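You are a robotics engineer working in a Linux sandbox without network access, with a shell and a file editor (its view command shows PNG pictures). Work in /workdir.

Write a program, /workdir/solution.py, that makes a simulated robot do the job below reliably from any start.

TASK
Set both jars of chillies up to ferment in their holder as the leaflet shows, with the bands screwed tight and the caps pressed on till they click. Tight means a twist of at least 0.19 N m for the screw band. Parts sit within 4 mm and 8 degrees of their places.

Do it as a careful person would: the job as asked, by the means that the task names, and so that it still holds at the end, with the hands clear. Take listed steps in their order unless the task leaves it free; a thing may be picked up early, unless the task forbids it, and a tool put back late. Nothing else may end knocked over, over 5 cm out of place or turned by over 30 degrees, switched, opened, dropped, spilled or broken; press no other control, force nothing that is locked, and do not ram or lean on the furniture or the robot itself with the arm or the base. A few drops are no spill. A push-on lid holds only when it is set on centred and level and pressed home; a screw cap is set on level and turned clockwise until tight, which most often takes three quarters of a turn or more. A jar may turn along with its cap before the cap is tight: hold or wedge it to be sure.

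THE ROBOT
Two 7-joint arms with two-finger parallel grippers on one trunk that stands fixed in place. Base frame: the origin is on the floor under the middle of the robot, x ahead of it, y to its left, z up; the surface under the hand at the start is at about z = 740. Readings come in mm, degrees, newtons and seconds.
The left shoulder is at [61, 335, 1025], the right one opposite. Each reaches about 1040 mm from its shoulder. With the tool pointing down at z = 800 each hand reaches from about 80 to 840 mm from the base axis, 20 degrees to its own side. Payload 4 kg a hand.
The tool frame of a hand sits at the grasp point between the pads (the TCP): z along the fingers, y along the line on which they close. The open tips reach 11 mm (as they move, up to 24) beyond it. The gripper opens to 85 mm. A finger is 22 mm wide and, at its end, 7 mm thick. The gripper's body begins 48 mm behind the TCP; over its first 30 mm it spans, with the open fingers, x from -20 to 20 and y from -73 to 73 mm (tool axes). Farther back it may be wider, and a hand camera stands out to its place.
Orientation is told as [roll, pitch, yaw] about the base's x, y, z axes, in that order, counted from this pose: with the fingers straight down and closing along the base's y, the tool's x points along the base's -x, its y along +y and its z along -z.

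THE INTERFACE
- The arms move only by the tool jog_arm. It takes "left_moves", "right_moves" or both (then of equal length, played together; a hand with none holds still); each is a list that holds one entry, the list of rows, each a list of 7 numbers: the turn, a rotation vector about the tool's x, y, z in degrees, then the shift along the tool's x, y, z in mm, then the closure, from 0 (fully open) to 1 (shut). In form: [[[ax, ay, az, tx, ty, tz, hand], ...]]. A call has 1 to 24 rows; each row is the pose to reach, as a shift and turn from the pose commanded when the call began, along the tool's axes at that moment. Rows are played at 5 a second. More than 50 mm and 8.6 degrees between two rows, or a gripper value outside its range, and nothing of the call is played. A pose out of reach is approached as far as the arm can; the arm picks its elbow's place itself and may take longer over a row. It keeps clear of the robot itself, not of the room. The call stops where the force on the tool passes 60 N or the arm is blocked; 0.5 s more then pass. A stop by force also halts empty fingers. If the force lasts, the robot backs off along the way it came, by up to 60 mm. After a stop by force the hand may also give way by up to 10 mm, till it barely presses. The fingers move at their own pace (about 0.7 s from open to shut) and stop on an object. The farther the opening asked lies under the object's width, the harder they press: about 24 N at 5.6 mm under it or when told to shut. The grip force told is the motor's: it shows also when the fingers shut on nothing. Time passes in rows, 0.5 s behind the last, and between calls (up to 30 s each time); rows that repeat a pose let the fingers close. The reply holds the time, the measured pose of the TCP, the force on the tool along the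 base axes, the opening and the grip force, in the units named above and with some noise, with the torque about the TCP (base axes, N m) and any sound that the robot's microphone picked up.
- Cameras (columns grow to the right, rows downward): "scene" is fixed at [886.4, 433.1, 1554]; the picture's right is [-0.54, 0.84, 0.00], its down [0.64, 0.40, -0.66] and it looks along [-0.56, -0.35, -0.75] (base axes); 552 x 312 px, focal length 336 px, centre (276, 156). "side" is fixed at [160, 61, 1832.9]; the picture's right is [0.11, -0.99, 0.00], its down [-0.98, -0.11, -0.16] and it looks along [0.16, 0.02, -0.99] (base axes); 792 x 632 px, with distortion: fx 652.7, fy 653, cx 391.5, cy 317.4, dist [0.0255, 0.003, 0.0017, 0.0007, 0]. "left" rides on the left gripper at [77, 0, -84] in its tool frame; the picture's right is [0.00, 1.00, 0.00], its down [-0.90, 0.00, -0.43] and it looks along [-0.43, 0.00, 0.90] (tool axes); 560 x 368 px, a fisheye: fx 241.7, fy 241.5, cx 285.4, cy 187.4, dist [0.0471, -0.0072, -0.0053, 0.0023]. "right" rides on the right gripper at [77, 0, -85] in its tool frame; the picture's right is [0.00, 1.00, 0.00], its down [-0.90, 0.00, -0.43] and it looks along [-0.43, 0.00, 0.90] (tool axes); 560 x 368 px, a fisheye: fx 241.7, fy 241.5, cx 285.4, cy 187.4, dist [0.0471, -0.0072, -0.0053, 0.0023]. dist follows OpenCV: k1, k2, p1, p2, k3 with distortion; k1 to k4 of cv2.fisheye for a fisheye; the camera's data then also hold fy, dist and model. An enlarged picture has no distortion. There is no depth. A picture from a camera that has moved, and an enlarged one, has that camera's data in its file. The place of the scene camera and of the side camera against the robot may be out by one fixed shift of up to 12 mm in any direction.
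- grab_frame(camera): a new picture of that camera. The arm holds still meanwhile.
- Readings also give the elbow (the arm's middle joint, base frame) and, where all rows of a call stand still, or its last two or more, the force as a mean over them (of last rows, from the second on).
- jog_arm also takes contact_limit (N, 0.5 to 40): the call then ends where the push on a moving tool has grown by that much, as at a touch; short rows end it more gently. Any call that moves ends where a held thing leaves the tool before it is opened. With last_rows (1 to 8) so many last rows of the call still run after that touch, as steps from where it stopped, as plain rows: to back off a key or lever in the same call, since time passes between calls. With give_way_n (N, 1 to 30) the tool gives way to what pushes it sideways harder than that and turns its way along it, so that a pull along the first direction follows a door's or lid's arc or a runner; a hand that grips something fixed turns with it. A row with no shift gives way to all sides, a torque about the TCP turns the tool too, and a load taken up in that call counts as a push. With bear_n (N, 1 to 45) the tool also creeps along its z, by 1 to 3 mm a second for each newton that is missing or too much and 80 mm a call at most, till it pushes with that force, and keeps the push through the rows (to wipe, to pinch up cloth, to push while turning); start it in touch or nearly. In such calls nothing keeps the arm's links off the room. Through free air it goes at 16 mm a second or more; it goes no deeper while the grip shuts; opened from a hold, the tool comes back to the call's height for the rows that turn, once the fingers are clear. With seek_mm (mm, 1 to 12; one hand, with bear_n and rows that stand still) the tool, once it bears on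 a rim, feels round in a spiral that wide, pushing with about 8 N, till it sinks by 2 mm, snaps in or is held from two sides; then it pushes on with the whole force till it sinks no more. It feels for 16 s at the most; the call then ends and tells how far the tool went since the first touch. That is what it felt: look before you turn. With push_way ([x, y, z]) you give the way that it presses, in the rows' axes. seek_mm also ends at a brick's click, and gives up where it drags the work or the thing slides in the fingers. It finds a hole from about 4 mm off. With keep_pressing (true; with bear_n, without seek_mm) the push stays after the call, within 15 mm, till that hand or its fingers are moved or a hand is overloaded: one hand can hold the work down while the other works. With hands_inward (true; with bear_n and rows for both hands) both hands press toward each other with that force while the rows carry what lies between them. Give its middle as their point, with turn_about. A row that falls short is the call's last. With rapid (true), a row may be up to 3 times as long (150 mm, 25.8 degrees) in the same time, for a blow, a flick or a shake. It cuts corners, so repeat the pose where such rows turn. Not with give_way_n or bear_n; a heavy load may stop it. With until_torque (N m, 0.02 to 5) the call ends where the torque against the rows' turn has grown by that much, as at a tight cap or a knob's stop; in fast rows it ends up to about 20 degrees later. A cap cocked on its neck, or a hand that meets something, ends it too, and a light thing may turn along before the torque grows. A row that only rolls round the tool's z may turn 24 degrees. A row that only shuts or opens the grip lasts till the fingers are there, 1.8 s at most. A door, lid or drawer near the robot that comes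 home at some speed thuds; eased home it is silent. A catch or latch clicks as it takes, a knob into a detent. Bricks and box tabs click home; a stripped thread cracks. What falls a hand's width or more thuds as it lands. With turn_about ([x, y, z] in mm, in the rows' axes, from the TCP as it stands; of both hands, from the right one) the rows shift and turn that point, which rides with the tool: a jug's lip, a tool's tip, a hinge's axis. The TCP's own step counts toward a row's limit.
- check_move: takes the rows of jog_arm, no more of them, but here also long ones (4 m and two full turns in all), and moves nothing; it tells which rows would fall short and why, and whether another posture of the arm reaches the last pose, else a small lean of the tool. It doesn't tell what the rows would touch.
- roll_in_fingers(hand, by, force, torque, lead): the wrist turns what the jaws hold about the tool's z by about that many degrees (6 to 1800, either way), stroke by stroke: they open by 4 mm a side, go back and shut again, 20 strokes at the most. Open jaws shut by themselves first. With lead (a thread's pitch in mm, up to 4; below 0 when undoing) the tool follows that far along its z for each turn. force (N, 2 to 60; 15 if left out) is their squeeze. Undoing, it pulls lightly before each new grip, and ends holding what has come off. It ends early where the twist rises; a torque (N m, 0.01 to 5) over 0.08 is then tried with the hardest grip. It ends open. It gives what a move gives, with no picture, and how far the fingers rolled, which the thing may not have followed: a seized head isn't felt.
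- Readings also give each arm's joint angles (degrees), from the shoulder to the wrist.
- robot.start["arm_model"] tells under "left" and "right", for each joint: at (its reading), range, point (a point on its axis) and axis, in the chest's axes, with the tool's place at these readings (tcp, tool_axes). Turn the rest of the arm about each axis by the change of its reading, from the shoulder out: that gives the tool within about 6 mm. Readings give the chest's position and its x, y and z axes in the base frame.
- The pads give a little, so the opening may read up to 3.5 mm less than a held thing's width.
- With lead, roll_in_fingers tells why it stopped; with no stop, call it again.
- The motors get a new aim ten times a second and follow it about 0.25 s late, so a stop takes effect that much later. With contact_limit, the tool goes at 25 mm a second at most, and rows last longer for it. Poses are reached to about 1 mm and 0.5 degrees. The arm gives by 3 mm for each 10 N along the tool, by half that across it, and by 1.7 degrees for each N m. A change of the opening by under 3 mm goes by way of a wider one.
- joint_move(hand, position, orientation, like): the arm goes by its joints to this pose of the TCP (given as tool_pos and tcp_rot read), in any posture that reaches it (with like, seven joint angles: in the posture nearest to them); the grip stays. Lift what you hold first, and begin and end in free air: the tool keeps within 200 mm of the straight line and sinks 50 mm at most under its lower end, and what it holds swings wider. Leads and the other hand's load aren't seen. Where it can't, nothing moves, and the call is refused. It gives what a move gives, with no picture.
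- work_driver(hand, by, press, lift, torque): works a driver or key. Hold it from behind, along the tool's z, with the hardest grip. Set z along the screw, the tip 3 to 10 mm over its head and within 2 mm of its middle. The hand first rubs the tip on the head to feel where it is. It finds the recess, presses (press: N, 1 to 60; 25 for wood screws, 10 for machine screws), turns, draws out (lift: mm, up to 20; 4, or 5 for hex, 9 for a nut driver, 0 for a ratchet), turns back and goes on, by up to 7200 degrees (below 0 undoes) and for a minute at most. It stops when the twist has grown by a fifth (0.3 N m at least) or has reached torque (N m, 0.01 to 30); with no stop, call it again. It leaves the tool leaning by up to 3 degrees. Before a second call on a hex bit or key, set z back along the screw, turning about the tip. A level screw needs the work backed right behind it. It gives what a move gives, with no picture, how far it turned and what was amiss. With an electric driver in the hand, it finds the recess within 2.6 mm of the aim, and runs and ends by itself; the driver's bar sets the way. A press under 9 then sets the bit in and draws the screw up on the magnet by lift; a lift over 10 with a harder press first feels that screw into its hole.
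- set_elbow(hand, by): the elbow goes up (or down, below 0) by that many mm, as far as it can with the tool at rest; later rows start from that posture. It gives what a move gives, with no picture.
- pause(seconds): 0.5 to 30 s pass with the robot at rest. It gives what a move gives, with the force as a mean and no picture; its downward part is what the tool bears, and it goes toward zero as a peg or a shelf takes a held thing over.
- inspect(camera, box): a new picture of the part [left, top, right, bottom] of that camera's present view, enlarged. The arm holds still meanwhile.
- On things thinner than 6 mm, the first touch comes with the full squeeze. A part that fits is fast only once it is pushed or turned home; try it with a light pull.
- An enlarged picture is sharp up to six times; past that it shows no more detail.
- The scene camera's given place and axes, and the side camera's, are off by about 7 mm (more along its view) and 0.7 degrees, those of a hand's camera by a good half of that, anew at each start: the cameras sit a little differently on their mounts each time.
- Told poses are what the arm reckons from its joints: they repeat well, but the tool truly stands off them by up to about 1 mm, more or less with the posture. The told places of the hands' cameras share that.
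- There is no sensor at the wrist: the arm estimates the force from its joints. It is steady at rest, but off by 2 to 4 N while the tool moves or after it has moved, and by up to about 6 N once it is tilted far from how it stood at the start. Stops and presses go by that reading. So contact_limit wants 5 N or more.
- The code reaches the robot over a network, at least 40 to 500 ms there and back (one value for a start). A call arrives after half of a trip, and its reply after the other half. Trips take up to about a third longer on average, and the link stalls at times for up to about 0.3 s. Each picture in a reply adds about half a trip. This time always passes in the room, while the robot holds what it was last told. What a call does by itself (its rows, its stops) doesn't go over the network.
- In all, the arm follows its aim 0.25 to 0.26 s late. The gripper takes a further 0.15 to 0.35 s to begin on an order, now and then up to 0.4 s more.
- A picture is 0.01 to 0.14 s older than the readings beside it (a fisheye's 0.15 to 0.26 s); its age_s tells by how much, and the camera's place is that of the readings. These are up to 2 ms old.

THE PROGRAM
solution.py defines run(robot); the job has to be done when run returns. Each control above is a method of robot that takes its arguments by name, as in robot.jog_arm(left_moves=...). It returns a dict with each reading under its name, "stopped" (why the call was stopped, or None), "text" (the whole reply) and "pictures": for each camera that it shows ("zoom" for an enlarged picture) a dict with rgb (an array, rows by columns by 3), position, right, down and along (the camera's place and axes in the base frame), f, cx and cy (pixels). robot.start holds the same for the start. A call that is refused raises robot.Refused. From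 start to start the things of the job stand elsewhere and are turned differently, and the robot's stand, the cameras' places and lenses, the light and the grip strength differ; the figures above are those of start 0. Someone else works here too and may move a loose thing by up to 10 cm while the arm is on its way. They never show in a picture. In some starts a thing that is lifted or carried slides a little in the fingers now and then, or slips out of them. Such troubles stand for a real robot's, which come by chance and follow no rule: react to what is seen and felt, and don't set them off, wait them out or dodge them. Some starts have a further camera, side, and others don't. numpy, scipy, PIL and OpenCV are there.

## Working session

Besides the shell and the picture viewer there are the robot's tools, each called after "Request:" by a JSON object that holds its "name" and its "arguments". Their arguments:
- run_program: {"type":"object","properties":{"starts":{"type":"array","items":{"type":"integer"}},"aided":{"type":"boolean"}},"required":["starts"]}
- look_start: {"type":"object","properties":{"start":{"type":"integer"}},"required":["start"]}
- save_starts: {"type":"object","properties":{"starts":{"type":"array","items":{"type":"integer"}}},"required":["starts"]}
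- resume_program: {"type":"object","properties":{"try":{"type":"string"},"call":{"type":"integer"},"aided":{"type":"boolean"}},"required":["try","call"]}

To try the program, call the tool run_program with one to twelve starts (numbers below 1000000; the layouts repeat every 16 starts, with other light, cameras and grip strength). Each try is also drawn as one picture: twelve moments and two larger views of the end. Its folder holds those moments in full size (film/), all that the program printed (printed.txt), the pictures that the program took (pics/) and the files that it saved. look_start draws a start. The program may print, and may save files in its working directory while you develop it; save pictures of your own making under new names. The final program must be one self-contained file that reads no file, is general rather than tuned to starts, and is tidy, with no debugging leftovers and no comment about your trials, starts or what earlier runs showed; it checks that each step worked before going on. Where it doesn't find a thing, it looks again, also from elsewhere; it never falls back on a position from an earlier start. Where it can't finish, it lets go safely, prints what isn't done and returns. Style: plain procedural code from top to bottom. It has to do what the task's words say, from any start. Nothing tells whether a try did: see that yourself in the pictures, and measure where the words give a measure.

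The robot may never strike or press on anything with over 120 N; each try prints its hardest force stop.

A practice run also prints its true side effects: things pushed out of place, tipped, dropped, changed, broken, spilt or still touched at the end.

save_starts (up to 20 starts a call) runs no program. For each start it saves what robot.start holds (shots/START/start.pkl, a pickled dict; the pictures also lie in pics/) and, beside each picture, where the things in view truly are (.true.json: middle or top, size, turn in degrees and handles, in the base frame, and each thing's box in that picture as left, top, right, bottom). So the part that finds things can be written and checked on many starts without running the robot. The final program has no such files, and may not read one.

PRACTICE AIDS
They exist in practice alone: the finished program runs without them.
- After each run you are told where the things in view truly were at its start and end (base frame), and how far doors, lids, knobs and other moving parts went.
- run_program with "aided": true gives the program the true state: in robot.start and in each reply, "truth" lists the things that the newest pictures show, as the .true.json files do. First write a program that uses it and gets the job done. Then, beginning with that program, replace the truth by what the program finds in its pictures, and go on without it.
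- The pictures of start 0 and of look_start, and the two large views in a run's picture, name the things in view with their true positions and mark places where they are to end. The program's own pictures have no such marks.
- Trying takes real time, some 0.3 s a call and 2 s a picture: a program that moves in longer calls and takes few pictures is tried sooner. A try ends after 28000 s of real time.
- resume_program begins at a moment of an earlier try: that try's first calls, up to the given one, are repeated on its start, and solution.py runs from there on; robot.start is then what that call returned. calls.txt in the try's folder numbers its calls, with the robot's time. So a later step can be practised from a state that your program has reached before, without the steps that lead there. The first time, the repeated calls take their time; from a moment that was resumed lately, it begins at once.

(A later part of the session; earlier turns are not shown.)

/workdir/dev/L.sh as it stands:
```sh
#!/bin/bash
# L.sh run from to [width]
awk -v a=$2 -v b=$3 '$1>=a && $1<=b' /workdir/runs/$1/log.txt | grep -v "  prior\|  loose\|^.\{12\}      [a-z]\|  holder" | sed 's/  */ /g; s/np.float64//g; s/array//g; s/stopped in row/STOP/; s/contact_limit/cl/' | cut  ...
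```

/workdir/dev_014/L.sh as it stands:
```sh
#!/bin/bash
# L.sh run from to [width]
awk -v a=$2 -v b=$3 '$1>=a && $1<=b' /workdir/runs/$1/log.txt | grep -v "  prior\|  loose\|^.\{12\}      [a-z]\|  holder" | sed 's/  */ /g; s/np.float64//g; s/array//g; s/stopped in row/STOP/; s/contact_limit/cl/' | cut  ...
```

```bash
cd /workdir; rm -rf dev_016; cp -r dev dev_016; sed -i 's/grep -v "  prior\\|  loose/grep -v "  prior/' dev/L.sh; echo 112; dev/L.sh 016_start112 149 170 150 | sed 's/the force on the tool.*//'; echo 113;  dev/L.sh 016_start113 66 92 150 | sed 's/the force on the tool.*//'
```

```text
112
 149 257.7 mv l [ 302.6 439.6 1079.5 -179.9 0.1 0. ] e [ 2.6 -0.4 -0.5] F [-1.0, 1.4, 1.2] Tz -0.07 w 18.7 
 150 257.7 grasp (([ 305.8, -276.7, 785.5, -180. , 0. , 10. , -0. ]), 38) cpu 0.2
 151 262.2 mv r [ 316.5 -276.9 858.2 -180. -0.2 9.9] e [ 0.7 -0.2 0.2] F [-2.6, 1.0, -0.1] Tz -0.02 w 37.4 
 152 262.2 MEAS lid 0.95 tilt 0 -> e 0.98 c 1.00 lid [ 301.3 -276.4 749.6] tilt 0.2 score 0.98 | err [-0.6 -0.4 -0.4] tilt 0 yaw -58.0
 153 262.2 loose 10 of 10 cpu 0.9
 153 262.2 CLOSE lid [ 301.3 -276.4 749.6] tilt 0.2 score 0.98 | err [-0.6 -0.4 -0.4] tilt 0 yaw -58.0 cpu 1.1
 154 262.2 grasp (([ 305.5, -276.4, 785.5, -180. , 0. , 10. , -0. ]), 38) cpu 0.1
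 155 266.2 mv r [ 309.1 -276.6 810.7 -179.9 -0.2 10. ] e [-0.7 -0.2 0.5] F [0.0, 0.2, -0.2] Tz -0.09 w 37.4 
 156 266.2 PRINT green jar: the lid is not where it was
 157 268.2 mv r [ 310. -276.6 850.7 -179.9 -0.2 9.8] e [ 0.4 -0.2 0.3] F [-0.8, 1.7, -1.2] Tz 0.04 w 37.4 
 158 268.2 grasp (([ 304.9, -274.3, 785.5, -150. , -5. , 8.7, 0. ]), 38) cpu 0.1
 159 271.3 mv r [ 314.4 -269.4 857.6 -149.9 -5. 8.7] e [ 0.7 -0.1 -0.4] F [-2.6, 0.5, 0.9] Tz 0.01 w 37.4 
 160 271.3 MEAS lid 1.00 tilt 0 -> e 0.16 c 0.00 lid [ 313.8 -270.8 750.2] tilt 0.1 score 0.08 | err [-46.2 -16.7 0.2] tilt 0 yaw -62.0
 162 271.3 MEAS lid 0.97 tilt 2 -> e 0.96 c 1.00 lid [ 359.1 -254.1 749.5] tilt 0.2 score 0.96 | err [-0.8 -0.1 -0.5] tilt 0 yaw -62.0
 162 271.3 loose 10 of 10 cpu 1.0
 162 271.3 PRINT green jar: the lid is not where it was
 163 275.3 mv r [ 313.8 -269.5 898.1 -150. -5. 8.6] e [ 0.1 -0.2 0.1] F [-2.7, 0.1, -0.7] Tz -0.15 w 37.4 
 164 278.6 mv r [ 300.8 -439.8 1079.1 -149.9 0.2 0.1] e [ 0.8 0.2 -0.9] F [-1.7, 1.3, -0.2] Tz -0.05 w 37.4 
 165 278.6 grasp (([ 359.1, -254.1, 785.8, -180. , 0. , -0. , 0. ]), 38) cpu 0.2
 166 285.8 mv l [ 357.7 -255. 857.6 -180.2 0.2 -0.2] e [-1.4 -0.9 -0.4] F [-2.9, 2.4, 0.3] Tz 0.03 w 38.2 
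 167 285.8 MEAS lid 0.96 tilt 0 -> e 0.99 c 1.00 lid [ 358.6 -254.2 749.9] tilt 0.1 score 0.99 | err [-1.4 -0.2 -0.1] tilt 0 yaw -62.0
 168 285.8 loose 10 of 10 cpu 0.4
 168 285.8 CLOSE lid [ 358.6 -254.2 749.9] tilt 0.1 score 0.99 | err [-1.4 -0.2 -0.1] tilt 0 yaw -62.0 cpu 0.5
 169 285.8 grasp (([ 358.6, -254.2, 785.8, -180. , 0. , -0. , 0. ]), 38) cpu 0.2
 170 289.5 mv l [ 357.7 -254.3 809.9 -180.2 0. 0.2] e [-0.9 -0.1 0.2] F [-0.3, 0.6, 1.8] Tz -0.04 w 38.2 
113
 66 102.7 MEAS red jar 0.36 tilt 1 -> e 0.70 c 1.00 red jar [362.4 359.1 749.2] tilt 0.5 score 0.70 | err [-0.1 1.2 -0.8] tilt 0 yaw -66.0
 66 102.7 loose 14 of 14 cpu 1.6
 66 102.7 leaflet {'way': -1, 'foot': (665.6276265039716), 'ends': ((-226.89492027373257), (221.18103555313724))}
 66 102.7 ===== green jar green jar
 67 107.0 mv l [ 299.3 440. 1079.4 -90.1 -0.1 -0.1] e [-0.7 0. -0.6] F [0.6, -0.6, 0.9] Tz 0.2 w 85.1 
 68 107.0 grasp (([ 469.4, -281.8, 814.3, -270. , 0. , -0. , 0. ]), 76) cpu 0.3
 69 110.7 mv r [ 469.3 -282.4 913.5 -269.9 -0. 0.1] e [-0.1 -0.6 -0.4] F [-0.2, 1.7, 2.0] Tz 0.17 w 76.2 
 70 110.7 MEAS green jar 0.73 tilt 0 -> e 0.62 c 0.98 green jar [ 468.8 -281.2 749.5] tilt 0.4 score 0.62 | err [-0.5 0.7 -0.5] tilt 0 yaw 54.0
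 71 110.7 loose 14 of 14 cpu 0.6
 71 110.7 CLOSE green jar [ 468.4 -280.8 749. ] tilt 0.3 score 0.59 | err [-0.7 1. -1. ] tilt 0 yaw 54.0 cpu 0.7
 72 110.7 grasp (([ 468.4, -280.8, 814.3, -270. , 0. , -0. , 0. ]), 76) cpu 0.2
 73 113.5 mv r [ 468.1 -281.5 880.4 -269.9 -0. 0.1] e [-0.3 -0.7 0. ] F [0.1, 1.2, 2.0] Tz -0.08 w 76.2 
 75 117.3 mv r [ 469.4 -281.8 814.4 -269.9 -0. 0.1] e [ 0.5 -0.6 0.1] F [-0.3, 0.4, 0.0] Tz 0.11 w 75.8 {'cl': 8} 
 76 119.5 mv r [ 469.3 -281.7 814.6 -269.9 -0. 0.1] e F [-0.3, 0.7, -0.6] Tz 0.12 w 57.7 
 77 120.5 mv r [ 468.8 -281.3 844.1 -269.9 -0. 0.1] e [-0.3 0.1 -0.2] F [-0.1, 0.7, -1.2] Tz -0.05 w 57.7 
 78 124.2 PRINT green jar: the green jar slipped out of the fingers
 79 125.4 mv r [ 481.6 -49. 922.2 -182. -0.3 -0.2] e [ 0.3 -0.6 0.1] F [-0.3, -0.4, -0.7] Tz 0.05 w 0.0 
 80 129.3 mv r [ 470. -107.1 1079.6 -269.8 -0.1 -0.1] e [ 0.3 0.3 -0.1] F [0.0, 1.1, -0.3] Tz 0.05 w 0.0 
 81 129.3 loose 13 of 14 cpu 1.3
 82 132.8 mv r [ 470.6 -307.5 1079.2 -269.8 -0.1 -0.1] e [-0.3 -0.1 -0.5] F [1.9, 1.0, -0.6] Tz 0.07 w 0.0 
 83 132.8 loose 13 of 14 cpu 1.7
 84 136.4 mv r [ 299.3 -439.2 1079.7 -270.1 0.1 -0.2] e [-0.7 0.8 -0.3] F [0.5, 0.5, 1.4] Tz 0.15 w 0.0 
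 85 139.0 mv l [ 468.7 126.9 1079.3 -90. 0. -0. ] e [ 0.3 -0.7 -0.4] F [-0.3, 1.2, -0.4] Tz 0.29 w 85.1 
 86 139.0 loose 13 of 14 cpu 1.2
 87 142.5 mv l [ 467. 327.5 1079.2 -90.1 -0.1 -0.1] e [-0.1 -0.1 -0.5] F [0.1, 0.2, 1.0] Tz 0.15 w 85.1 
 88 142.5 loose 13 of 14 cpu 1.1
 89 149.2 mv l [ 376.9 322.1 1079.4 -270. -0.1 -0.1] e [-0.1 0.1 -0.3] F [0.5, -0.1, 0.4] Tz 0.01 w 85.1 
 90 149.2 loose 13 of 14 cpu 1.3
 91 152.8 mv l [ 557.9 142.5 1079.5 -269.9 -0. 0.1] e [-0.2 -0.7 -0.2] F [-0.9, 0.8, 0.3] Tz -0.03 w 85.1 
 92 152.8 loose 13 of 14 cpu 1.1
```

```bash
cd /workdir; dev/L.sh 016_start124 84 150 150 | sed 's/the force on the tool.*//' | head -64
```

```text
 85 131.2 MEAS cup 0.84 tilt 88 -> e 0.80 c 1.00 cup [453.6 16.9 764.3] tilt 89.2 score 0.77 | err [ 0.5 -1. -1.2] tilt 90 yaw -95.0
 85 131.2 loose 13 of 14 cpu 5.1
 86 139.1 mv l [ 299.1 439.8 1080.4 -269.8 -0.2 -0.5] e [-0.9 -0.2 0.4] F [0.8, 0.7, 1.0] Tz -0.06 w 85.1 
 87 144.5 mv r [ 431.7 -303.5 1080.1 -90.1 -0.2 0.2] e [ 0.9 -0.2 0.4] F [-2.0, -1.1, -0.5] Tz -0.05 w 85.1 
 89 144.5 MEAS bell 0.97 tilt 2 -> e 0.97 c 1.00 bell [ 493.6 -340.6 750.2] tilt 0.2 score 0.97 | err [-0.4 0.4 0.2] tilt 0 yaw -169.0
 89 144.5 loose 14 of 14 cpu 2.2
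 89 144.5 leaflet {'way': -5, 'foot': (712.3086141129488), 'ends': ((-41.05105161491964), (406.50355713052454))}
 89 144.5 ===== green jar green jar
 90 144.5 grasp (([ 532.1, -162.2, 814.3, -90. , 0. , -0. , 0. ]), 76) cpu 0.3
 91 150.8 mv r [ 532.2 -162.3 914.7 -90.2 -0.1 0.2] e [ 0.1 -0.1 -0.1] F [-1.2, -2.1, -0.1] Tz -0.1 w 76.4 
 92 150.8 MEAS green jar 0.93 tilt 1 -> e 0.93 c 1.00 green jar [ 531.6 -163.7 749.7] tilt 0.2 score 0.93 | err [-0.3 -0.6 -0.3] tilt 0 yaw -136.0
 93 150.8 loose 14 of 14 cpu 0.3
 93 150.8 CLOSE green jar [ 531.6 -163.7 749.6] tilt 0.2 score 0.93 | err [-0.3 -0.7 -0.4] tilt 0 yaw -136.0 cpu 0.5
 94 150.8 grasp (([ 531.6, -163.7, 814.3, -90. , 0. , -0. , 0. ]), 76) cpu 0.2
 95 153.2 mv r [ 531.2 -163.7 881.2 -90.2 -0.1 0.2] e [-0.4 0. 0.2] F [-2.4, 0.5, 0.8] Tz -0.06 w 76.4 
 97 157.0 mv r [ 531.3 -163.4 813.9 -89.8 0. -0. ] e [-0.4 0.3 -0.4] F [-2.0, -1.7, 0.5] Tz -0.01 w 76.4 {'cl': 8} 
 98 158.9 mv r [ 531.6 -163.3 814.1 -89.8 0.1 0. ] e F [-1.6, -2.0, 0.4] Tz -0.01 w 56.4 
 99 159.9 mv r [ 531.4 -164.2 843.9 -89.9 0.1 0. ] e [-0.2 -0.6 -0.3] F [-0.5, 0.0, -4.1] Tz 0.05 w 56.4 
 100 164.0 mv r [ 533.5 -46.1 882.3 -179.9 0.2 -0.1] e [ 0.9 -0.4 0.2] F [-1.4, -0.3, -3.2] Tz 0.05 w 56.4 
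 101 164.0 HELD green jar [532.9 -45.7 818.1] tilt 0.5 score 0.78 | err [ 0.2 -1. 0.1] tilt 0 yaw 134.0 tool [-0.7 -0.2 64.2] [0.5 0.1]
 102 164.0 TARGET [570. -45.8] pocket [570. -45.8]
 103 165.2 mv r [ 540.4 -46.5 880.7 -180.3 0.3 -0.1] e [-29.8 -0.7 31.5] F [-1.0, -0.8, -3.6] Tz -0.05 w 56.4 ['right hand out of reach, approached as
 104 168.9 mv r [ 540.6 -47. 844.1 -180.4 0.2 -0.1] e [ 0.2 -0.5 20.9] F [-1.6, -1.6, -2.7] Tz -0.04 w 56.4 {'cl': 6} STOP 15 (right hand): the force 
 105 170.1 mv r [ 540.7 -46.8 844. -180.4 -0.1 -0.1] e [ 0.1 0.2 20.8] F [-2.2, -2.2, -3.2] Tz -0.03 w 56.4 {'cl': 7} STOP 3 (right hand): the force o
 105 170.1 LOWER above 20.8 foot [540.1 -46.7 17.8]
 106 187.3 mv r [ 543.1 -44.4 843.8 -180.4 0.2 -0.1] e F [-4.2, 0.9, 5.9] Tz 0.0 w 56.4 {'seek_mm': 3, 'bear_n': 12} ['right hand out of reach, approa
 107 188.5 mv r [ 543.7 -46.9 865.4 -179.4 0.2 -0.1] e [ 0.6 -2.5 -3.4] F [-1.2, 0.7, -3.6] Tz -0.06 w 56.4 
 108 190.3 mv r [ 533.4 -45.7 883.1 -180.3 0.1 -0.1] e [ 0.8 -0. 0.7] F [-0.2, -0.8, -4.5] Tz 0.01 w 56.4 
 109 190.3 HELD green jar [532.9 -46. 818.9] tilt 0.8 score 0.78 | err [ 0.6 -1.1 -0.1] tilt 0 yaw 133.0 tool [-0.6 0.4 64.2] [ 0.9 -0. ]
 110 190.3 TARGET [570.1 -46. ] pocket [570.1 -46. ]
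 111 191.4 mv r [ 538.2 -46.1 880. -180.3 0.1 -0.1] e [-31.5 -0.4 30.8] F [-0.8, -2.4, -3.2] Tz -0.01 w 56.4 ['right hand out of reach, approached as 
 112 195.0 mv r [ 539. -46. 844.1 -180.3 0.3 -0.5] e [ 0.8 0.1 20.9] F [-1.8, 0.0, -2.5] Tz -0.09 w 56.4 {'cl': 6} STOP 15 (right hand): the force on 
 113 196.2 mv r [ 539. -45.7 844. -180.3 0.1 -0.5] e [ 0. 0.3 20.8] F [-2.1, -0.3, -2.8] Tz -0.11 w 56.4 {'cl': 7} STOP 3 (right hand): the force on t
 113 196.2 LOWER above 20.8 foot [538.9 -46. 17.8]
 114 213.5 mv r [ 539.7 -49.9 844.1 -180.6 0.1 -0.4] e F [-1.2, -2.0, 5.5] Tz 0.01 w 56.4 {'seek_mm': 3, 'bear_n': 12} ['right hand out of reach, appr
 115 214.7 mv r [ 538.2 -50.1 865.2 -179.6 0.1 -0.6] e [-1.5 -0.2 -3.9] F [-2.0, -0.4, -5.7] Tz -0.07 w 56.4 
 116 216.3 mv r [ 532.4 -45.6 882.7 -179.6 0.3 0.2] e [-0.2 0.1 0.1] F [-1.2, -1.4, -3.2] Tz 0.04 w 56.4 
 117 216.3 HELD green jar [531.2 -45.4 818.5] tilt 1.3 score 0.78 | err [ 0.3 -0.6 -0.6] tilt 1 yaw 134.0 tool [-1. 0.1 64.2] [ 1.1 -0.1]
 118 216.3 TARGET [570.3 -45.8] pocket [570.3 -45.8]
 119 217.6 mv r [ 539.4 -47.2 880.9 -180.1 0.3 0.1] e [-31.6 -1.5 31.6] F [-3.4, -1.7, -2.9] Tz -0.04 w 56.4 ['right hand out of reach, approached as 
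 120 221.3 mv r [ 539.7 -47.2 844.4 -180.1 0.3 0.2] e [ 0.3 0. 21.2] F [-1.6, -0.9, -1.8] Tz 0.01 w 56.4 {'cl': 6} STOP 15 (right hand): the force on 
 121 222.5 mv r [ 539.6 -47.1 844.4 -180.1 0.3 0.2] e [-0.1 0.1 21.2] F [-2.3, -1.3, -2.6] Tz 0.01 w 56.4 {'cl': 7} STOP 3 (right hand): the force on 
 121 222.5 LOWER above 21.2 foot [538.4 -46.9 18.2]
 122 239.7 mv r [ 540. -50.4 844.2 -181.2 0.4 -0.3] e F [0.5, 0.5, 3.6] Tz 0.1 w 56.4 {'seek_mm': 3, 'bear_n': 12} 
 123 240.9 mv r [ 538.5 -51.2 866. -180.2 0.4 -0.2] e [-1.5 -0.8 -3.2] F [-2.0, -0.7, -3.6] Tz 0.05 w 56.4 
 124 242.6 mv r [ 534.4 -46.7 882.2 -180.2 0.3 0.1] e [ 1.8 -1. -0.5] F [-1.3, -2.5, -4.0] Tz 0.03 w 56.4 
 125 242.6 HELD green jar [533.8 -46.6 818.3] tilt 0.9 score 0.78 | err [ 0.6 -0.8 0.3] tilt 0 yaw 134.0 tool [-0.5 0.3 63.9] [ 0.8 -0.1]
 126 242.6 TARGET [570.3 -45.9] pocket [570.3 -45.9]
 127 243.8 mv r [ 534.4 -46.7 882.3 -180.2 0.2 0.1] e [-34.6 -0.9 33.4] F [-1.2, -2.7, -4.1] Tz 0.02 w 56.4 ['right hand out of reach, approached as f
 128 247.5 mv r [ 534.2 -46.6 844.1 -180.2 0.2 0.1] e [-0.2 0.1 21.2] F [-2.1, -1.8, -3.8] Tz -0.03 w 56.4 {'cl': 6} STOP 16 (right hand): the force o
 129 248.8 mv r [ 534.1 -46.5 844.1 -180.2 0.2 0.1] e [-0.1 0.1 21.2] F [-1.7, -1.3, -3.9] Tz -0.07 w 56.4 {'cl': 7} STOP 3 (right hand): the force on
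 129 248.8 LOWER above 21.2 foot [533.5 -46.6 18.2]
 130 266.0 mv r [ 534.9 -49.8 843.9 -181.9 0.1 -0.1] e F [-0.5, 0.4, 5.8] Tz 0.1 w 56.4 {'seek_mm': 3, 'bear_n': 12} ['right hand out of reach, approa
 131 267.2 mv r [ 533.1 -50.3 866.1 -180.9 -0. -0.1] e [-1.8 -0.5 -2.8] F [-0.8, -2.5, -4.1] Tz -0.01 w 56.4 
 132 268.8 mv r [ 532.9 -46. 881.6 -180. 0.2 -0.1] e [ 0.3 -0.3 -0.7] F [-1.8, -1.5, -4.1] Tz 0.01 w 56.4 
 133 268.8 HELD green jar [532.6 -46. 817.5] tilt 0.4 score 0.81 | err [-0. -1.2 0.5] tilt 0 yaw 134.0 tool [-0.4 0.3 64.1] [ 0.5 -0.1]
 134 268.8 TARGET [570. -46.1] pocket [570. -46.1]
 135 270.2 mv r [ 545.4 -47. 877.5 -179.9 0.6 0. ] e [-24.4 -2.1 28.4] F [-1.3, 0.3, -2.8] Tz -0.02 w 56.4 ['right hand out of reach, approached as fa
 136 273.7 mv r [ 545.2 -46.9 844.4 -179.9 0.6 0.1] e [-0.2 0.1 21.3] F [-1.6, -2.1, -2.2] Tz 0.07 w 56.4 {'cl': 6} STOP 14 (right hand): the force on
 137 274.9 mv r [ 545.3 -46.6 844.4 -179.9 0.6 0. ] e [ 0.1 0.3 21.3] F [-1.1, -2.1, -2.4] Tz 0.0 w 56.4 {'cl': 7} STOP 3 (right hand): the force on t
 137 274.9 LOWER above 21.3 foot [544.9 -46.2 18.3]
 138 292.1 mv r [ 546.6 -49.8 844.1 -180.9 0.3 -0.6] e F [-1.7, -1.3, 6.2] Tz -0.06 w 56.0 {'seek_mm': 3, 'bear_n': 12} ['right hand out of reach, app
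 139 293.3 mv r [ 545.1 -49.9 864.9 -179.9 0.7 -0.3] e [-1.5 -0.1 -4.2] F [-1.5, -0.5, -4.6] Tz 0.0 w 56.0 
 140 295.1 mv r [ 534.9 -47.5 882.3 -180.5 -0.1 0.1] e [ 2.3 -1.8 -0. ] F [-0.1, -1.8, -2.7] Tz 0.03 w 56.0 
```

```bash
cd /workdir && wc -l dev/*.py && cat dev/a_head.py && cat dev/c_arm.py
```

```text
   129 dev/a_head.py
   404 dev/b_vis.py
   242 dev/c_arm.py
   665 dev/d_task.py
     5 dev/ed.py
    16 dev/mont.py
    40 dev/off.py
    38 dev/rp.py
    13 dev/t_cal.py
    20 dev/t_close.py
    38 dev/t_col.py
    54 dev/t_dim.py
    17 dev/t_dim0.py
    14 dev/t_fing.py
     8 dev/t_j.py
    25 dev/t_surv.py
   109 dev/v0.py
    77 dev/x_core.py
    54 dev/x_mech.py
    16 dev/x_run.py
    99 dev/z_debug.py
  2083 total
"""Sets two jars of chillies up to ferment, as the leaflet shows.

All lengths are mm and all angles degrees, in the robot's base frame. Every part is a body of
revolution: its pose is the centre of its foot (pos) and the direction from foot to top (axis).
"""
import cv2
import numpy as np
from scipy.optimize import least_squares
from scipy.spatial import cKDTree
from scipy.spatial.transform import Rotation

UP = np.array([0.0, 0.0, 1.0])
TABLE_Z, BOARD_Z, HOLDER_Z, POCKET_FLOOR_Z = 740.0, 750.0, 780.0, 762.0
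HOLDER_HALF, POCKET_OFFSET, POCKET_RADIUS = (45.0, 105.0), 55.0, 30.0
# Scores of a fit: what will do for a part that is expected there, and what makes sure of one that is not.
GOOD_SCORE = .42
SURE_SCORES = {'red jar': .42, 'green jar': .42, 'weight': .68, 'lid': .7, 'band': .68, 'cup': .68, 'bell': .58, 'cap': .72}

# Colours as ranges of log(R/G), log(B/G) and brightness in a white-balanced picture.
COLOURS = {
    'blue': ((-.32, -.13), (.15, .35), (.15, 9)),
    'pale': ((-.11, .08), (-.14, .13), (.42, 9)),
    'black': ((-.16, .10), (-.10, .20), (0, .40)),
    'gold': ((-.10, .16), (-.70, -.28), (.25, 9)),
    'yellow': ((.03, .30), (-9, -.48), (.25, 9)),
    'orange': ((.23, .90), (-9, .02), (.25, 9)),
    'red': ((.35, 9), (-.45, .25), (.10, 9)),
    'green': ((-9, -.13), (-9, .05), (.08, 9)),
}

# profile: the outer contour (r, z); rings: circular edges (r, z); walls: cylinder sides (r, z0, z1);
# solids: what hides edges (r0, r1, z0, z1); skin: (colour, r, z); spot: the telling face (colour, r0, r1, z);
# grip: the width there and the fingertips' height; seat: the height of its foot over the pocket's floor.
JAR = dict(profile=[(27, 0), (29.1, 3), (29.1, 80), (24.5, 100)], walls=[], solids=[(0, 29.1, 0, 70)],
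           rings=[(29.2, 30), (29.2, 46), (25.5, 70), (21.5, 100)], colour_inside=[1, -1, 1, 1],
           grip=(58, 45), seat=0)
SHAPES = {
    'red jar': dict(JAR, tint='red tint', skin=[('red', 29.2, 38), ('red', 12, 70)], spot=('red', 0, 17, 78)),
    'green jar': dict(JAR, tint='green tint', skin=[('green', 29.2, 38), ('green', 12, 70)], spot=('green', 0, 17, 78)),
    'weight': dict(profile=[(19.1, 0), (20.5, 1.4), (20.5, 9), (7, 9), (7, 26)], walls=[(7, 9, 25)],
                   rings=[(20.5, 9), (20.5, 1.4), (6, 26), (7, 9)], solids=[(0, 20.5, 1.4, 9), (0, 7, 9, 25)],
                   skin=[('pale', 17, 9), ('pale', 3, 26)], spot=('pale', 0, 18, 9), grip=(14, 16), seat=70),
    'lid': dict(profile=[(21, 0), (24.4, 6), (24.4, 9), (10, 9), (10, 24)], walls=[(10, 9, 24)],
                rings=[(24.4, 9), (24.4, 6), (10, 24), (10, 9)], solids=[(0, 24.4, 6, 9), (0, 10, 9, 24)],
                skin=[('pale', 20, 9), ('black', 6, 24)], spot=('black', 0, 9, 18), grip=(20, 12), seat=94),
    'grommet': dict(profile=[(10, 9), (10, 24)], walls=[(10, 9, 24)], rings=[(10, 24), (10, 9)],
                    solids=[(0, 10, 9, 24)], skin=[('black', 7, 24)]),
    'band': dict(profile=[(28.3, 0), (27.9, 16)], walls=[],
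                 rings=[(27.85, 16), (19.8, 16), (28.3, 0)], solids=[(19.8, 27.9, 0, 16)],
                 skin=[('gold', 22.5, 16), ('gold', 25.5, 16)], spot=('gold', 21, 27, 16), grip=(56, 3), seat=96),
    'cup': dict(profile=[(4.7, 0), (4.7, 14), (11.7, 14), (16, 18.3), (16, 66)], walls=[(16, 18, 66), (4.7, 0, 12)],
                rings=[(15.9, 66), (14, 66), (4.05, 61), (16, 18.3), (11.7, 14), (4.6, 0)],
                solids=[(14, 16, 18.3, 66), (0, 11.7, 14, 18.3)],
                skin=[('pale', 15, 66), ('pale', 2, 61), ('pale', 4.7, 6)], spot=('ridge', 13.5, 16.5, 66),
                grip=(32, 44), seat=103),
    'bell': dict(profile=[(10.9, 0), (10.9, 36)], walls=[(10.9, 2, 33)],
                 rings=[(9.6, 36), (10.9, 1)], solids=[(0, 10.9, 1, 33), (0, 9.6, 0, 36)],
                 skin=[('yellow', 6, 36), ('yellow', 10.9, 26)], spot=('yellow', 0, 9, 28), grip=(22, 24), seat=130),
    'cap': dict(profile=[(19.5, 0), (19, 12)], walls=[],
                rings=[(18.95, 12), (19.5, 0)], solids=[(0, 19, 0, 12)],
                skin=[('orange', 8, 12), ('orange', 16, 12)], spot=('orange', 0, 17, 12), grip=(39, 3), seat=160),
}
ON_EACH_JAR = ['weight', 'lid', 'band', 'cup', 'bell', 'cap']


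class Mishap(Exception):
    """A step did not go as meant."""


# ---------------------------------------------------------------- geometry

def turn(vector):
    return Rotation.from_rotvec(vector, degrees=True).as_matrix()


def unit(v):
    return v / np.maximum(np.linalg.norm(v, axis=-1, keepdims=True), 1e-12)


def heading(angle):
    return np.array([np.cos(np.radians(angle)), np.sin(np.radians(angle)), 0.0])


def bearing(v):
    return np.degrees(np.arctan2(v[1], v[0]))


def angle_between(a, b):
    return np.degrees(np.arctan2(np.linalg.norm(np.cross(a, b)), np.dot(a, b)))


def lean_to(axis):
    """The rotation vector that tips the vertical onto this axis."""
    return unit(np.cross(UP, axis)) * angle_between(UP, axis)


def circle(r, z, n):
    """Points on a circle about the z axis, and their tangents."""
    a = (np.arange(n) + .5) * 2 * np.pi / n
    return np.c_[r * np.cos(a), r * np.sin(a), np.full(n, z)], np.c_[-np.sin(a), np.cos(a), np.zeros(n)]


def height(kind):
    return SHAPES[kind]['profile'][-1][1]


def radius(kind):
    return max(r for r, _ in SHAPES[kind]['profile'])


def middle(part):
    return part['pos'] + part['axis'] * height(part['kind']) / 2


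def top(part):
    return part['pos'] + part['axis'] * height(part['kind'])


def tilt(part):
    return angle_between(UP, part['axis'])


def surface(part):
    """Points all over the outside of a part."""
    profile = np.array(SHAPES[part['kind']]['profile'], float)
    rings = np.vstack([np.linspace(a, b, int(np.linalg.norm(b - a) / 7) + 2) for a, b in zip(profile, profile[1:])])
    return np.vstack([circle(r, z, 24)[0] for r, z in rings]) @ turn(lean_to(part['axis'])).T + part['pos']



# ---------------------------------------------------------------- the arms
# A hand's pose is (x, y, z, yaw, lean): fingers down, turned by yaw, then tipped by the rotation vector lean.

DOWN = np.diag([-1.0, 1.0, -1.0])
WRIST_LENGTH, WRIST_NEAR, WRIST_REACH, YAW_RANGE = 309.5, 280.0, 715.0, 158.0
CAMERA_SIDE, CAMERA_BACK = 77.0, 84.5


def pose_of(pos, yaw, lean=(0, 0, 0)):
    return np.r_[pos, yaw, lean].astype(float)


def frame_of(pose):
    return turn(pose[4:]) @ turn(pose[3] * UP) @ DOWN


def shifted(pose, shift):
    return np.r_[pose[:3] + shift, pose[3:]]


def pose_from(pos, frame, near_yaw):
    lean = lean_to(-frame[:, 2])
    yaw = bearing((turn(lean).T @ frame @ DOWN)[:, 0])
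    return pose_of(pos, yaw + 360 * round((near_yaw - yaw) / 360), lean)


def easy_yaw(arm, pos):
    """The yaw at which the last joint is in the middle of its range."""
    return bearing(pos - arm['shoulder']) - 180


def possible_yaw(arm, pos, yaw):
    easy = easy_yaw(arm, pos)
    return easy + np.clip((yaw - easy + 180) % 360 - 180, -YAW_RANGE, YAW_RANGE)


def wrist_offset(arm, pose):
    return pose[:3] - WRIST_LENGTH * frame_of(pose)[:, 2] - arm['shoulder']


def within_reach(arm, pose):
    """The pose, drawn towards the shoulder on its level as far as the arm's length needs."""
    offset = wrist_offset(arm, pose)
    excess = np.hypot(*offset[:2]) - np.sqrt(WRIST_REACH ** 2 - offset[2] ** 2)
    return shifted(pose, -max(excess, 0) * heading(bearing(offset)))


def fingertip(width):
    """How far the fingertips reach beyond the TCP at this opening."""
    return np.sqrt(55 ** 2 - (width / 2 - 7) ** 2) - 31.1


def note(arm, reply):
    side = arm['side']
    frame = Rotation.from_euler('xyz', reply[side + '_tcp_rot'], degrees=True).as_matrix() @ DOWN
    arm.update(pose=pose_from(reply[side + '_tool_pos'], frame, arm['goal'][3]), width=reply[side + '_gripper_width'])


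def new_arm(robot, side):
    start, camera = robot.start, robot.start['pictures'][side]
    pos = np.array(start[side + '_tool_pos'], float)
    arm = dict(robot=robot, side=side, sign=1 if side == 'left' else -1, camera=camera, opening=85, held=None,
               mount=np.zeros(6), white=np.full(3, 200.0), parked=False, adrift=False, clicked=False)
    arm['shoulder'] = np.array([61.0, 335.0 * arm['sign'], 1025.0])
    last_joint = start[side + '_joint angles'][6] * np.sign(start['arm_model'][side]['axis'][6][2])
    arm['goal'] = pose_of(pos, easy_yaw(arm, pos) + last_joint)
    note(arm, start)
    frame = frame_of(arm['pose'])
    arm.update(goal=arm['pose'], grasp=arm['pose'], eye=(camera['position'] - pos) @ frame,
               view=np.array([camera['right'], camera['down'], camera['along']]) @ frame)
    return arm


def path(start, waypoints, step=45, swing=8.3):
    """Poses through the waypoints in even steps, pausing for one step at each corner."""
    poses = []
    for end in waypoints:
        change = end - start
        n = max(np.linalg.norm(change[:3]) / step, (abs(change[3]) + np.linalg.norm(change[4:])) / swing)
        if n > 1e-3:
            poses += poses[-1:] + list(np.linspace(start, end, int(np.ceil(n)) + 1)[1:])
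        start = end
    return poses or [start]


def rows_for(arm, poses):
    frame = frame_of(arm['goal'])
    rows = [[*Rotation.from_matrix(frame.T @ frame_of(pose)).as_rotvec(degrees=True),
             *((pose - arm['goal'])[:3] @ frame), 1 - arm['opening'] / 85] for pose in poses]
    return {arm['side'] + '_moves': [np.array(rows).tolist()]}


def reachable(arm, waypoints):
    poses = path(arm['goal'], waypoints)
    poses = [poses[int(i)] for i in np.linspace(0, len(poses) - 1, min(24, len(poses)))]
    return 'every row is in reach' in arm['robot'].check_move(**rows_for(arm, poses))['text']


def move(arm, *waypoints, step=45, swing=8.3, hold=0, **options):
    """Goes through the waypoints and returns the last reply. Options are those of jog_arm."""
    poses = path(arm['goal'], waypoints, step, swing)
    poses += poses[-1:] * hold
    arm['parked'] = False
    while poses:
        batch, poses, before = poses[:24], poses[24:], arm['goal']
        reply = arm['robot'].jog_arm(**rows_for(arm, batch), **options)
        arm['goal'] = batch[-1]
        note(arm, reply)
        error, stopped = arm['pose'] - arm['goal'], reply['stopped'] or ''
        arm['clicked'] |= 'snap' in reply['text']
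        if stopped or 'bear_n' in options or np.linalg.norm(error[:3]) > 3:
            arm.update(goal=arm['pose'], adrift=True)
        elif np.linalg.norm((arm['goal'] - before)[:3]) > 20 and not poses:
            arm.update(goal=arm['goal'] + (1 if arm['adrift'] else .3) * error, adrift=False)
        if arm['held'] and arm['width'] < SHAPES[arm['held']['kind']]['grip'][0] - 7:
            kind, arm['held'] = arm['held']['kind'], None
            raise Mishap(f'the {kind} slipped out of the fingers')
        if 'left the tool' in stopped:
            return move(arm, *waypoints, step=step, swing=swing, hold=hold, **options)
        if stopped and not options:
            raise Mishap(f"the {arm['side']} arm {stopped}")
        if stopped:
            break
        if poses and arm['goal'] is arm['pose'] and np.linalg.norm((poses[0] - arm['goal'])[:3]) > 49:
            raise Mishap(f"the {arm['side']} arm fell short")
    return reply


def raised(arm, pose, level):
    """The pose lifted to this level, if it is lower."""
    return within_reach(arm, shifted(pose, max(level - pose[2], 0) * UP))


def set_fingers(arm, opening):
    arm['opening'] = min(opening, 85)
    move(arm, hold=1)


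def carried(arm, pose=None):
    """The held part in the base frame, with the hand as it stands or at the given pose."""
    pose, held = arm['pose'] if pose is None else pose, arm['held']
    return dict(held, pos=pose[:3] + frame_of(pose) @ held['pos'], axis=frame_of(pose) @ held['axis'])


def in_hand(arm, part):
    frame = frame_of(arm['pose'])
    return dict(part, pos=(part['pos'] - arm['pose'][:3]) @ frame, axis=part['axis'] @ frame)


def snapshot(arm, point, half):
    """An enlarged picture from the hand of what lies within half (mm) of the point, with the fingers masked."""
    camera, pos, frame = arm['camera'], arm['pose'][:3], frame_of(arm['pose'])
    ray = arm['view'] @ ((point - pos) @ frame - arm['eye'])
    centre = [camera['cx'], camera['cy']] + unit(ray[:2]) * camera['f'] * np.radians(angle_between(UP, ray)) * 1.01
    span, size = max(camera['f'] * np.arctan(half / np.linalg.norm(ray)), 48), np.array(camera['rgb'].shape[1::-1])
    centre = np.clip(centre, 20, size - 20)
    box = np.r_[np.maximum(centre - span, 0), np.minimum(centre + span, size)].astype(int).tolist()
    raw = arm['robot'].inspect(camera=arm['side'], box=box)['pictures']['zoom']
    pic = remounted(prepare(raw, arm['white']), arm['mount'])
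    inner, tip = arm['width'] / 2 - 1, fingertip(arm['width'])
    for side in (-1, 1):
        for half_width, thickness, end in ((12, 16, tip + 1), (20, 40, tip - 30)):
            corners = [[x, side * y, z] for x in (-half_width, half_width) for y in (inner, inner + thickness)
                       for z in (end, -60)]
            hide(pic, corners @ frame.T + pos)
    return pic


def view_pose(arm, point, yaw, length, slant):
    """A pose from which the camera sees the point at this length, so many degrees off the vertical."""
    yaw, slant = possible_yaw(arm, point, yaw), np.radians(slant)
    shift = (CAMERA_SIDE - length * np.sin(slant)) * heading(yaw) + (length * np.cos(slant) - CAMERA_BACK) * UP
    return within_reach(arm, pose_of(point + shift, yaw))


# ---------------------------------------------------------------- keeping clear

def obstacles(world, but=None):
    """Points (x, y, z, wanted clearance) on everything that stands around, but for one part."""
    parts = [part for part in world['loose'] if not (but and overlap(part, but))]
    parts += [part for stack in world['stacks'] for part in stack['parts']]
    holder = on_holder(world['holder'], plan_grid((0, 0), HOLDER_HALF, 5).reshape(-1, 3))
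    return np.vstack([world['fixtures'], with_margin(holder, 5)] + [with_margin(surface(part), 7) for part in parts])


def room(cloud, pose, opening, width, load=None):
    """The hand's least distance from the points, as a share of the clearance that each wants.

    The fingers sweep from the opening to the width; load holds the points of a held part in the tool frame.
    """
    x, y, z = ((cloud[:, :3] - pose[:3]) @ frame_of(pose)).T
    y, tip, outer = np.abs(y), fingertip(width), opening / 2
    blocks = [(np.abs(x) - 11, width / 2 - y, y - outer - 7, z - tip),
              (np.abs(x) - 9, width / 2 - y, y - outer - 13, z - tip + 7),
              (np.abs(x) - 16, y - outer - 24, z - tip + 36),
              (np.abs(x) - 20, y - 73, z + 45),
              (np.hypot(x, y) - 48, z + 72),
              (np.abs(x - 60) - 42, y - 28, z + 66)]
    if load is not None:
        blocks.append((load[:, 0].min() - x, x - load[:, 0].max(), y - load[:, 1].max(), z - load[:, 2].max()))
    return (np.min([np.max(block, 0) for block in blocks], 0) / cloud[:, 3]).min()


def wrist_fits(arm, world, pose):
    """Whether the wrist is at a possible length from the shoulder, and not far out past either end of the board."""
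    offset, ends = wrist_offset(arm, pose), world['board'][np.abs(world['board'][:, 1]) > .7]
    beyond = (ends[:, :2] @ (arm['shoulder'] + offset)[:2] - ends[:, 2]).max()
    return WRIST_NEAR < np.linalg.norm(offset) < WRIST_REACH + 10 and beyond < 170


def route(arm, world, pose):
    """Waypoints up, across and down to the pose, on the lowest level where hand and load are clear."""
    start, cloud = arm['goal'], obstacles(world) + [0, 0, 0, 12]
    load = surface(arm['held']) if arm['held'] else None
    width = arm['width'] if arm['held'] else max(arm['width'], arm['opening'])
    for z in max(start[2], pose[2]) + np.arange(0, 260, 13):
        a, b = raised(arm, start, z), raised(arm, pose, z)
        if z > 1080 or all(room(cloud, between, width, 0, load) > 1 for between in path(a, [b], 20, 12)):
            break
    return [a, b, pose]


def travel(arm, world, pose):
    move(arm, *route(arm, world, pose), step=35 if arm['held'] else 45, hold=2)
    if np.linalg.norm((arm['pose'] - pose)[:3]) > 8:
        raise Mishap(f"the {arm['side']} arm fell short")


def park(arm):
    if not arm['parked']:
        place, goal = np.array([300, 440 * arm['sign'], 1080]), arm['goal']
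        easy = easy_yaw(arm, place)
        move(arm, raised(arm, goal, 1040), pose_of(place, np.clip(goal[3], easy - 120, easy + 120)))
        arm['parked'] = True


def make_way(arms, arm):
    for other in arms:
        if other is not arm:
            park(other)
```

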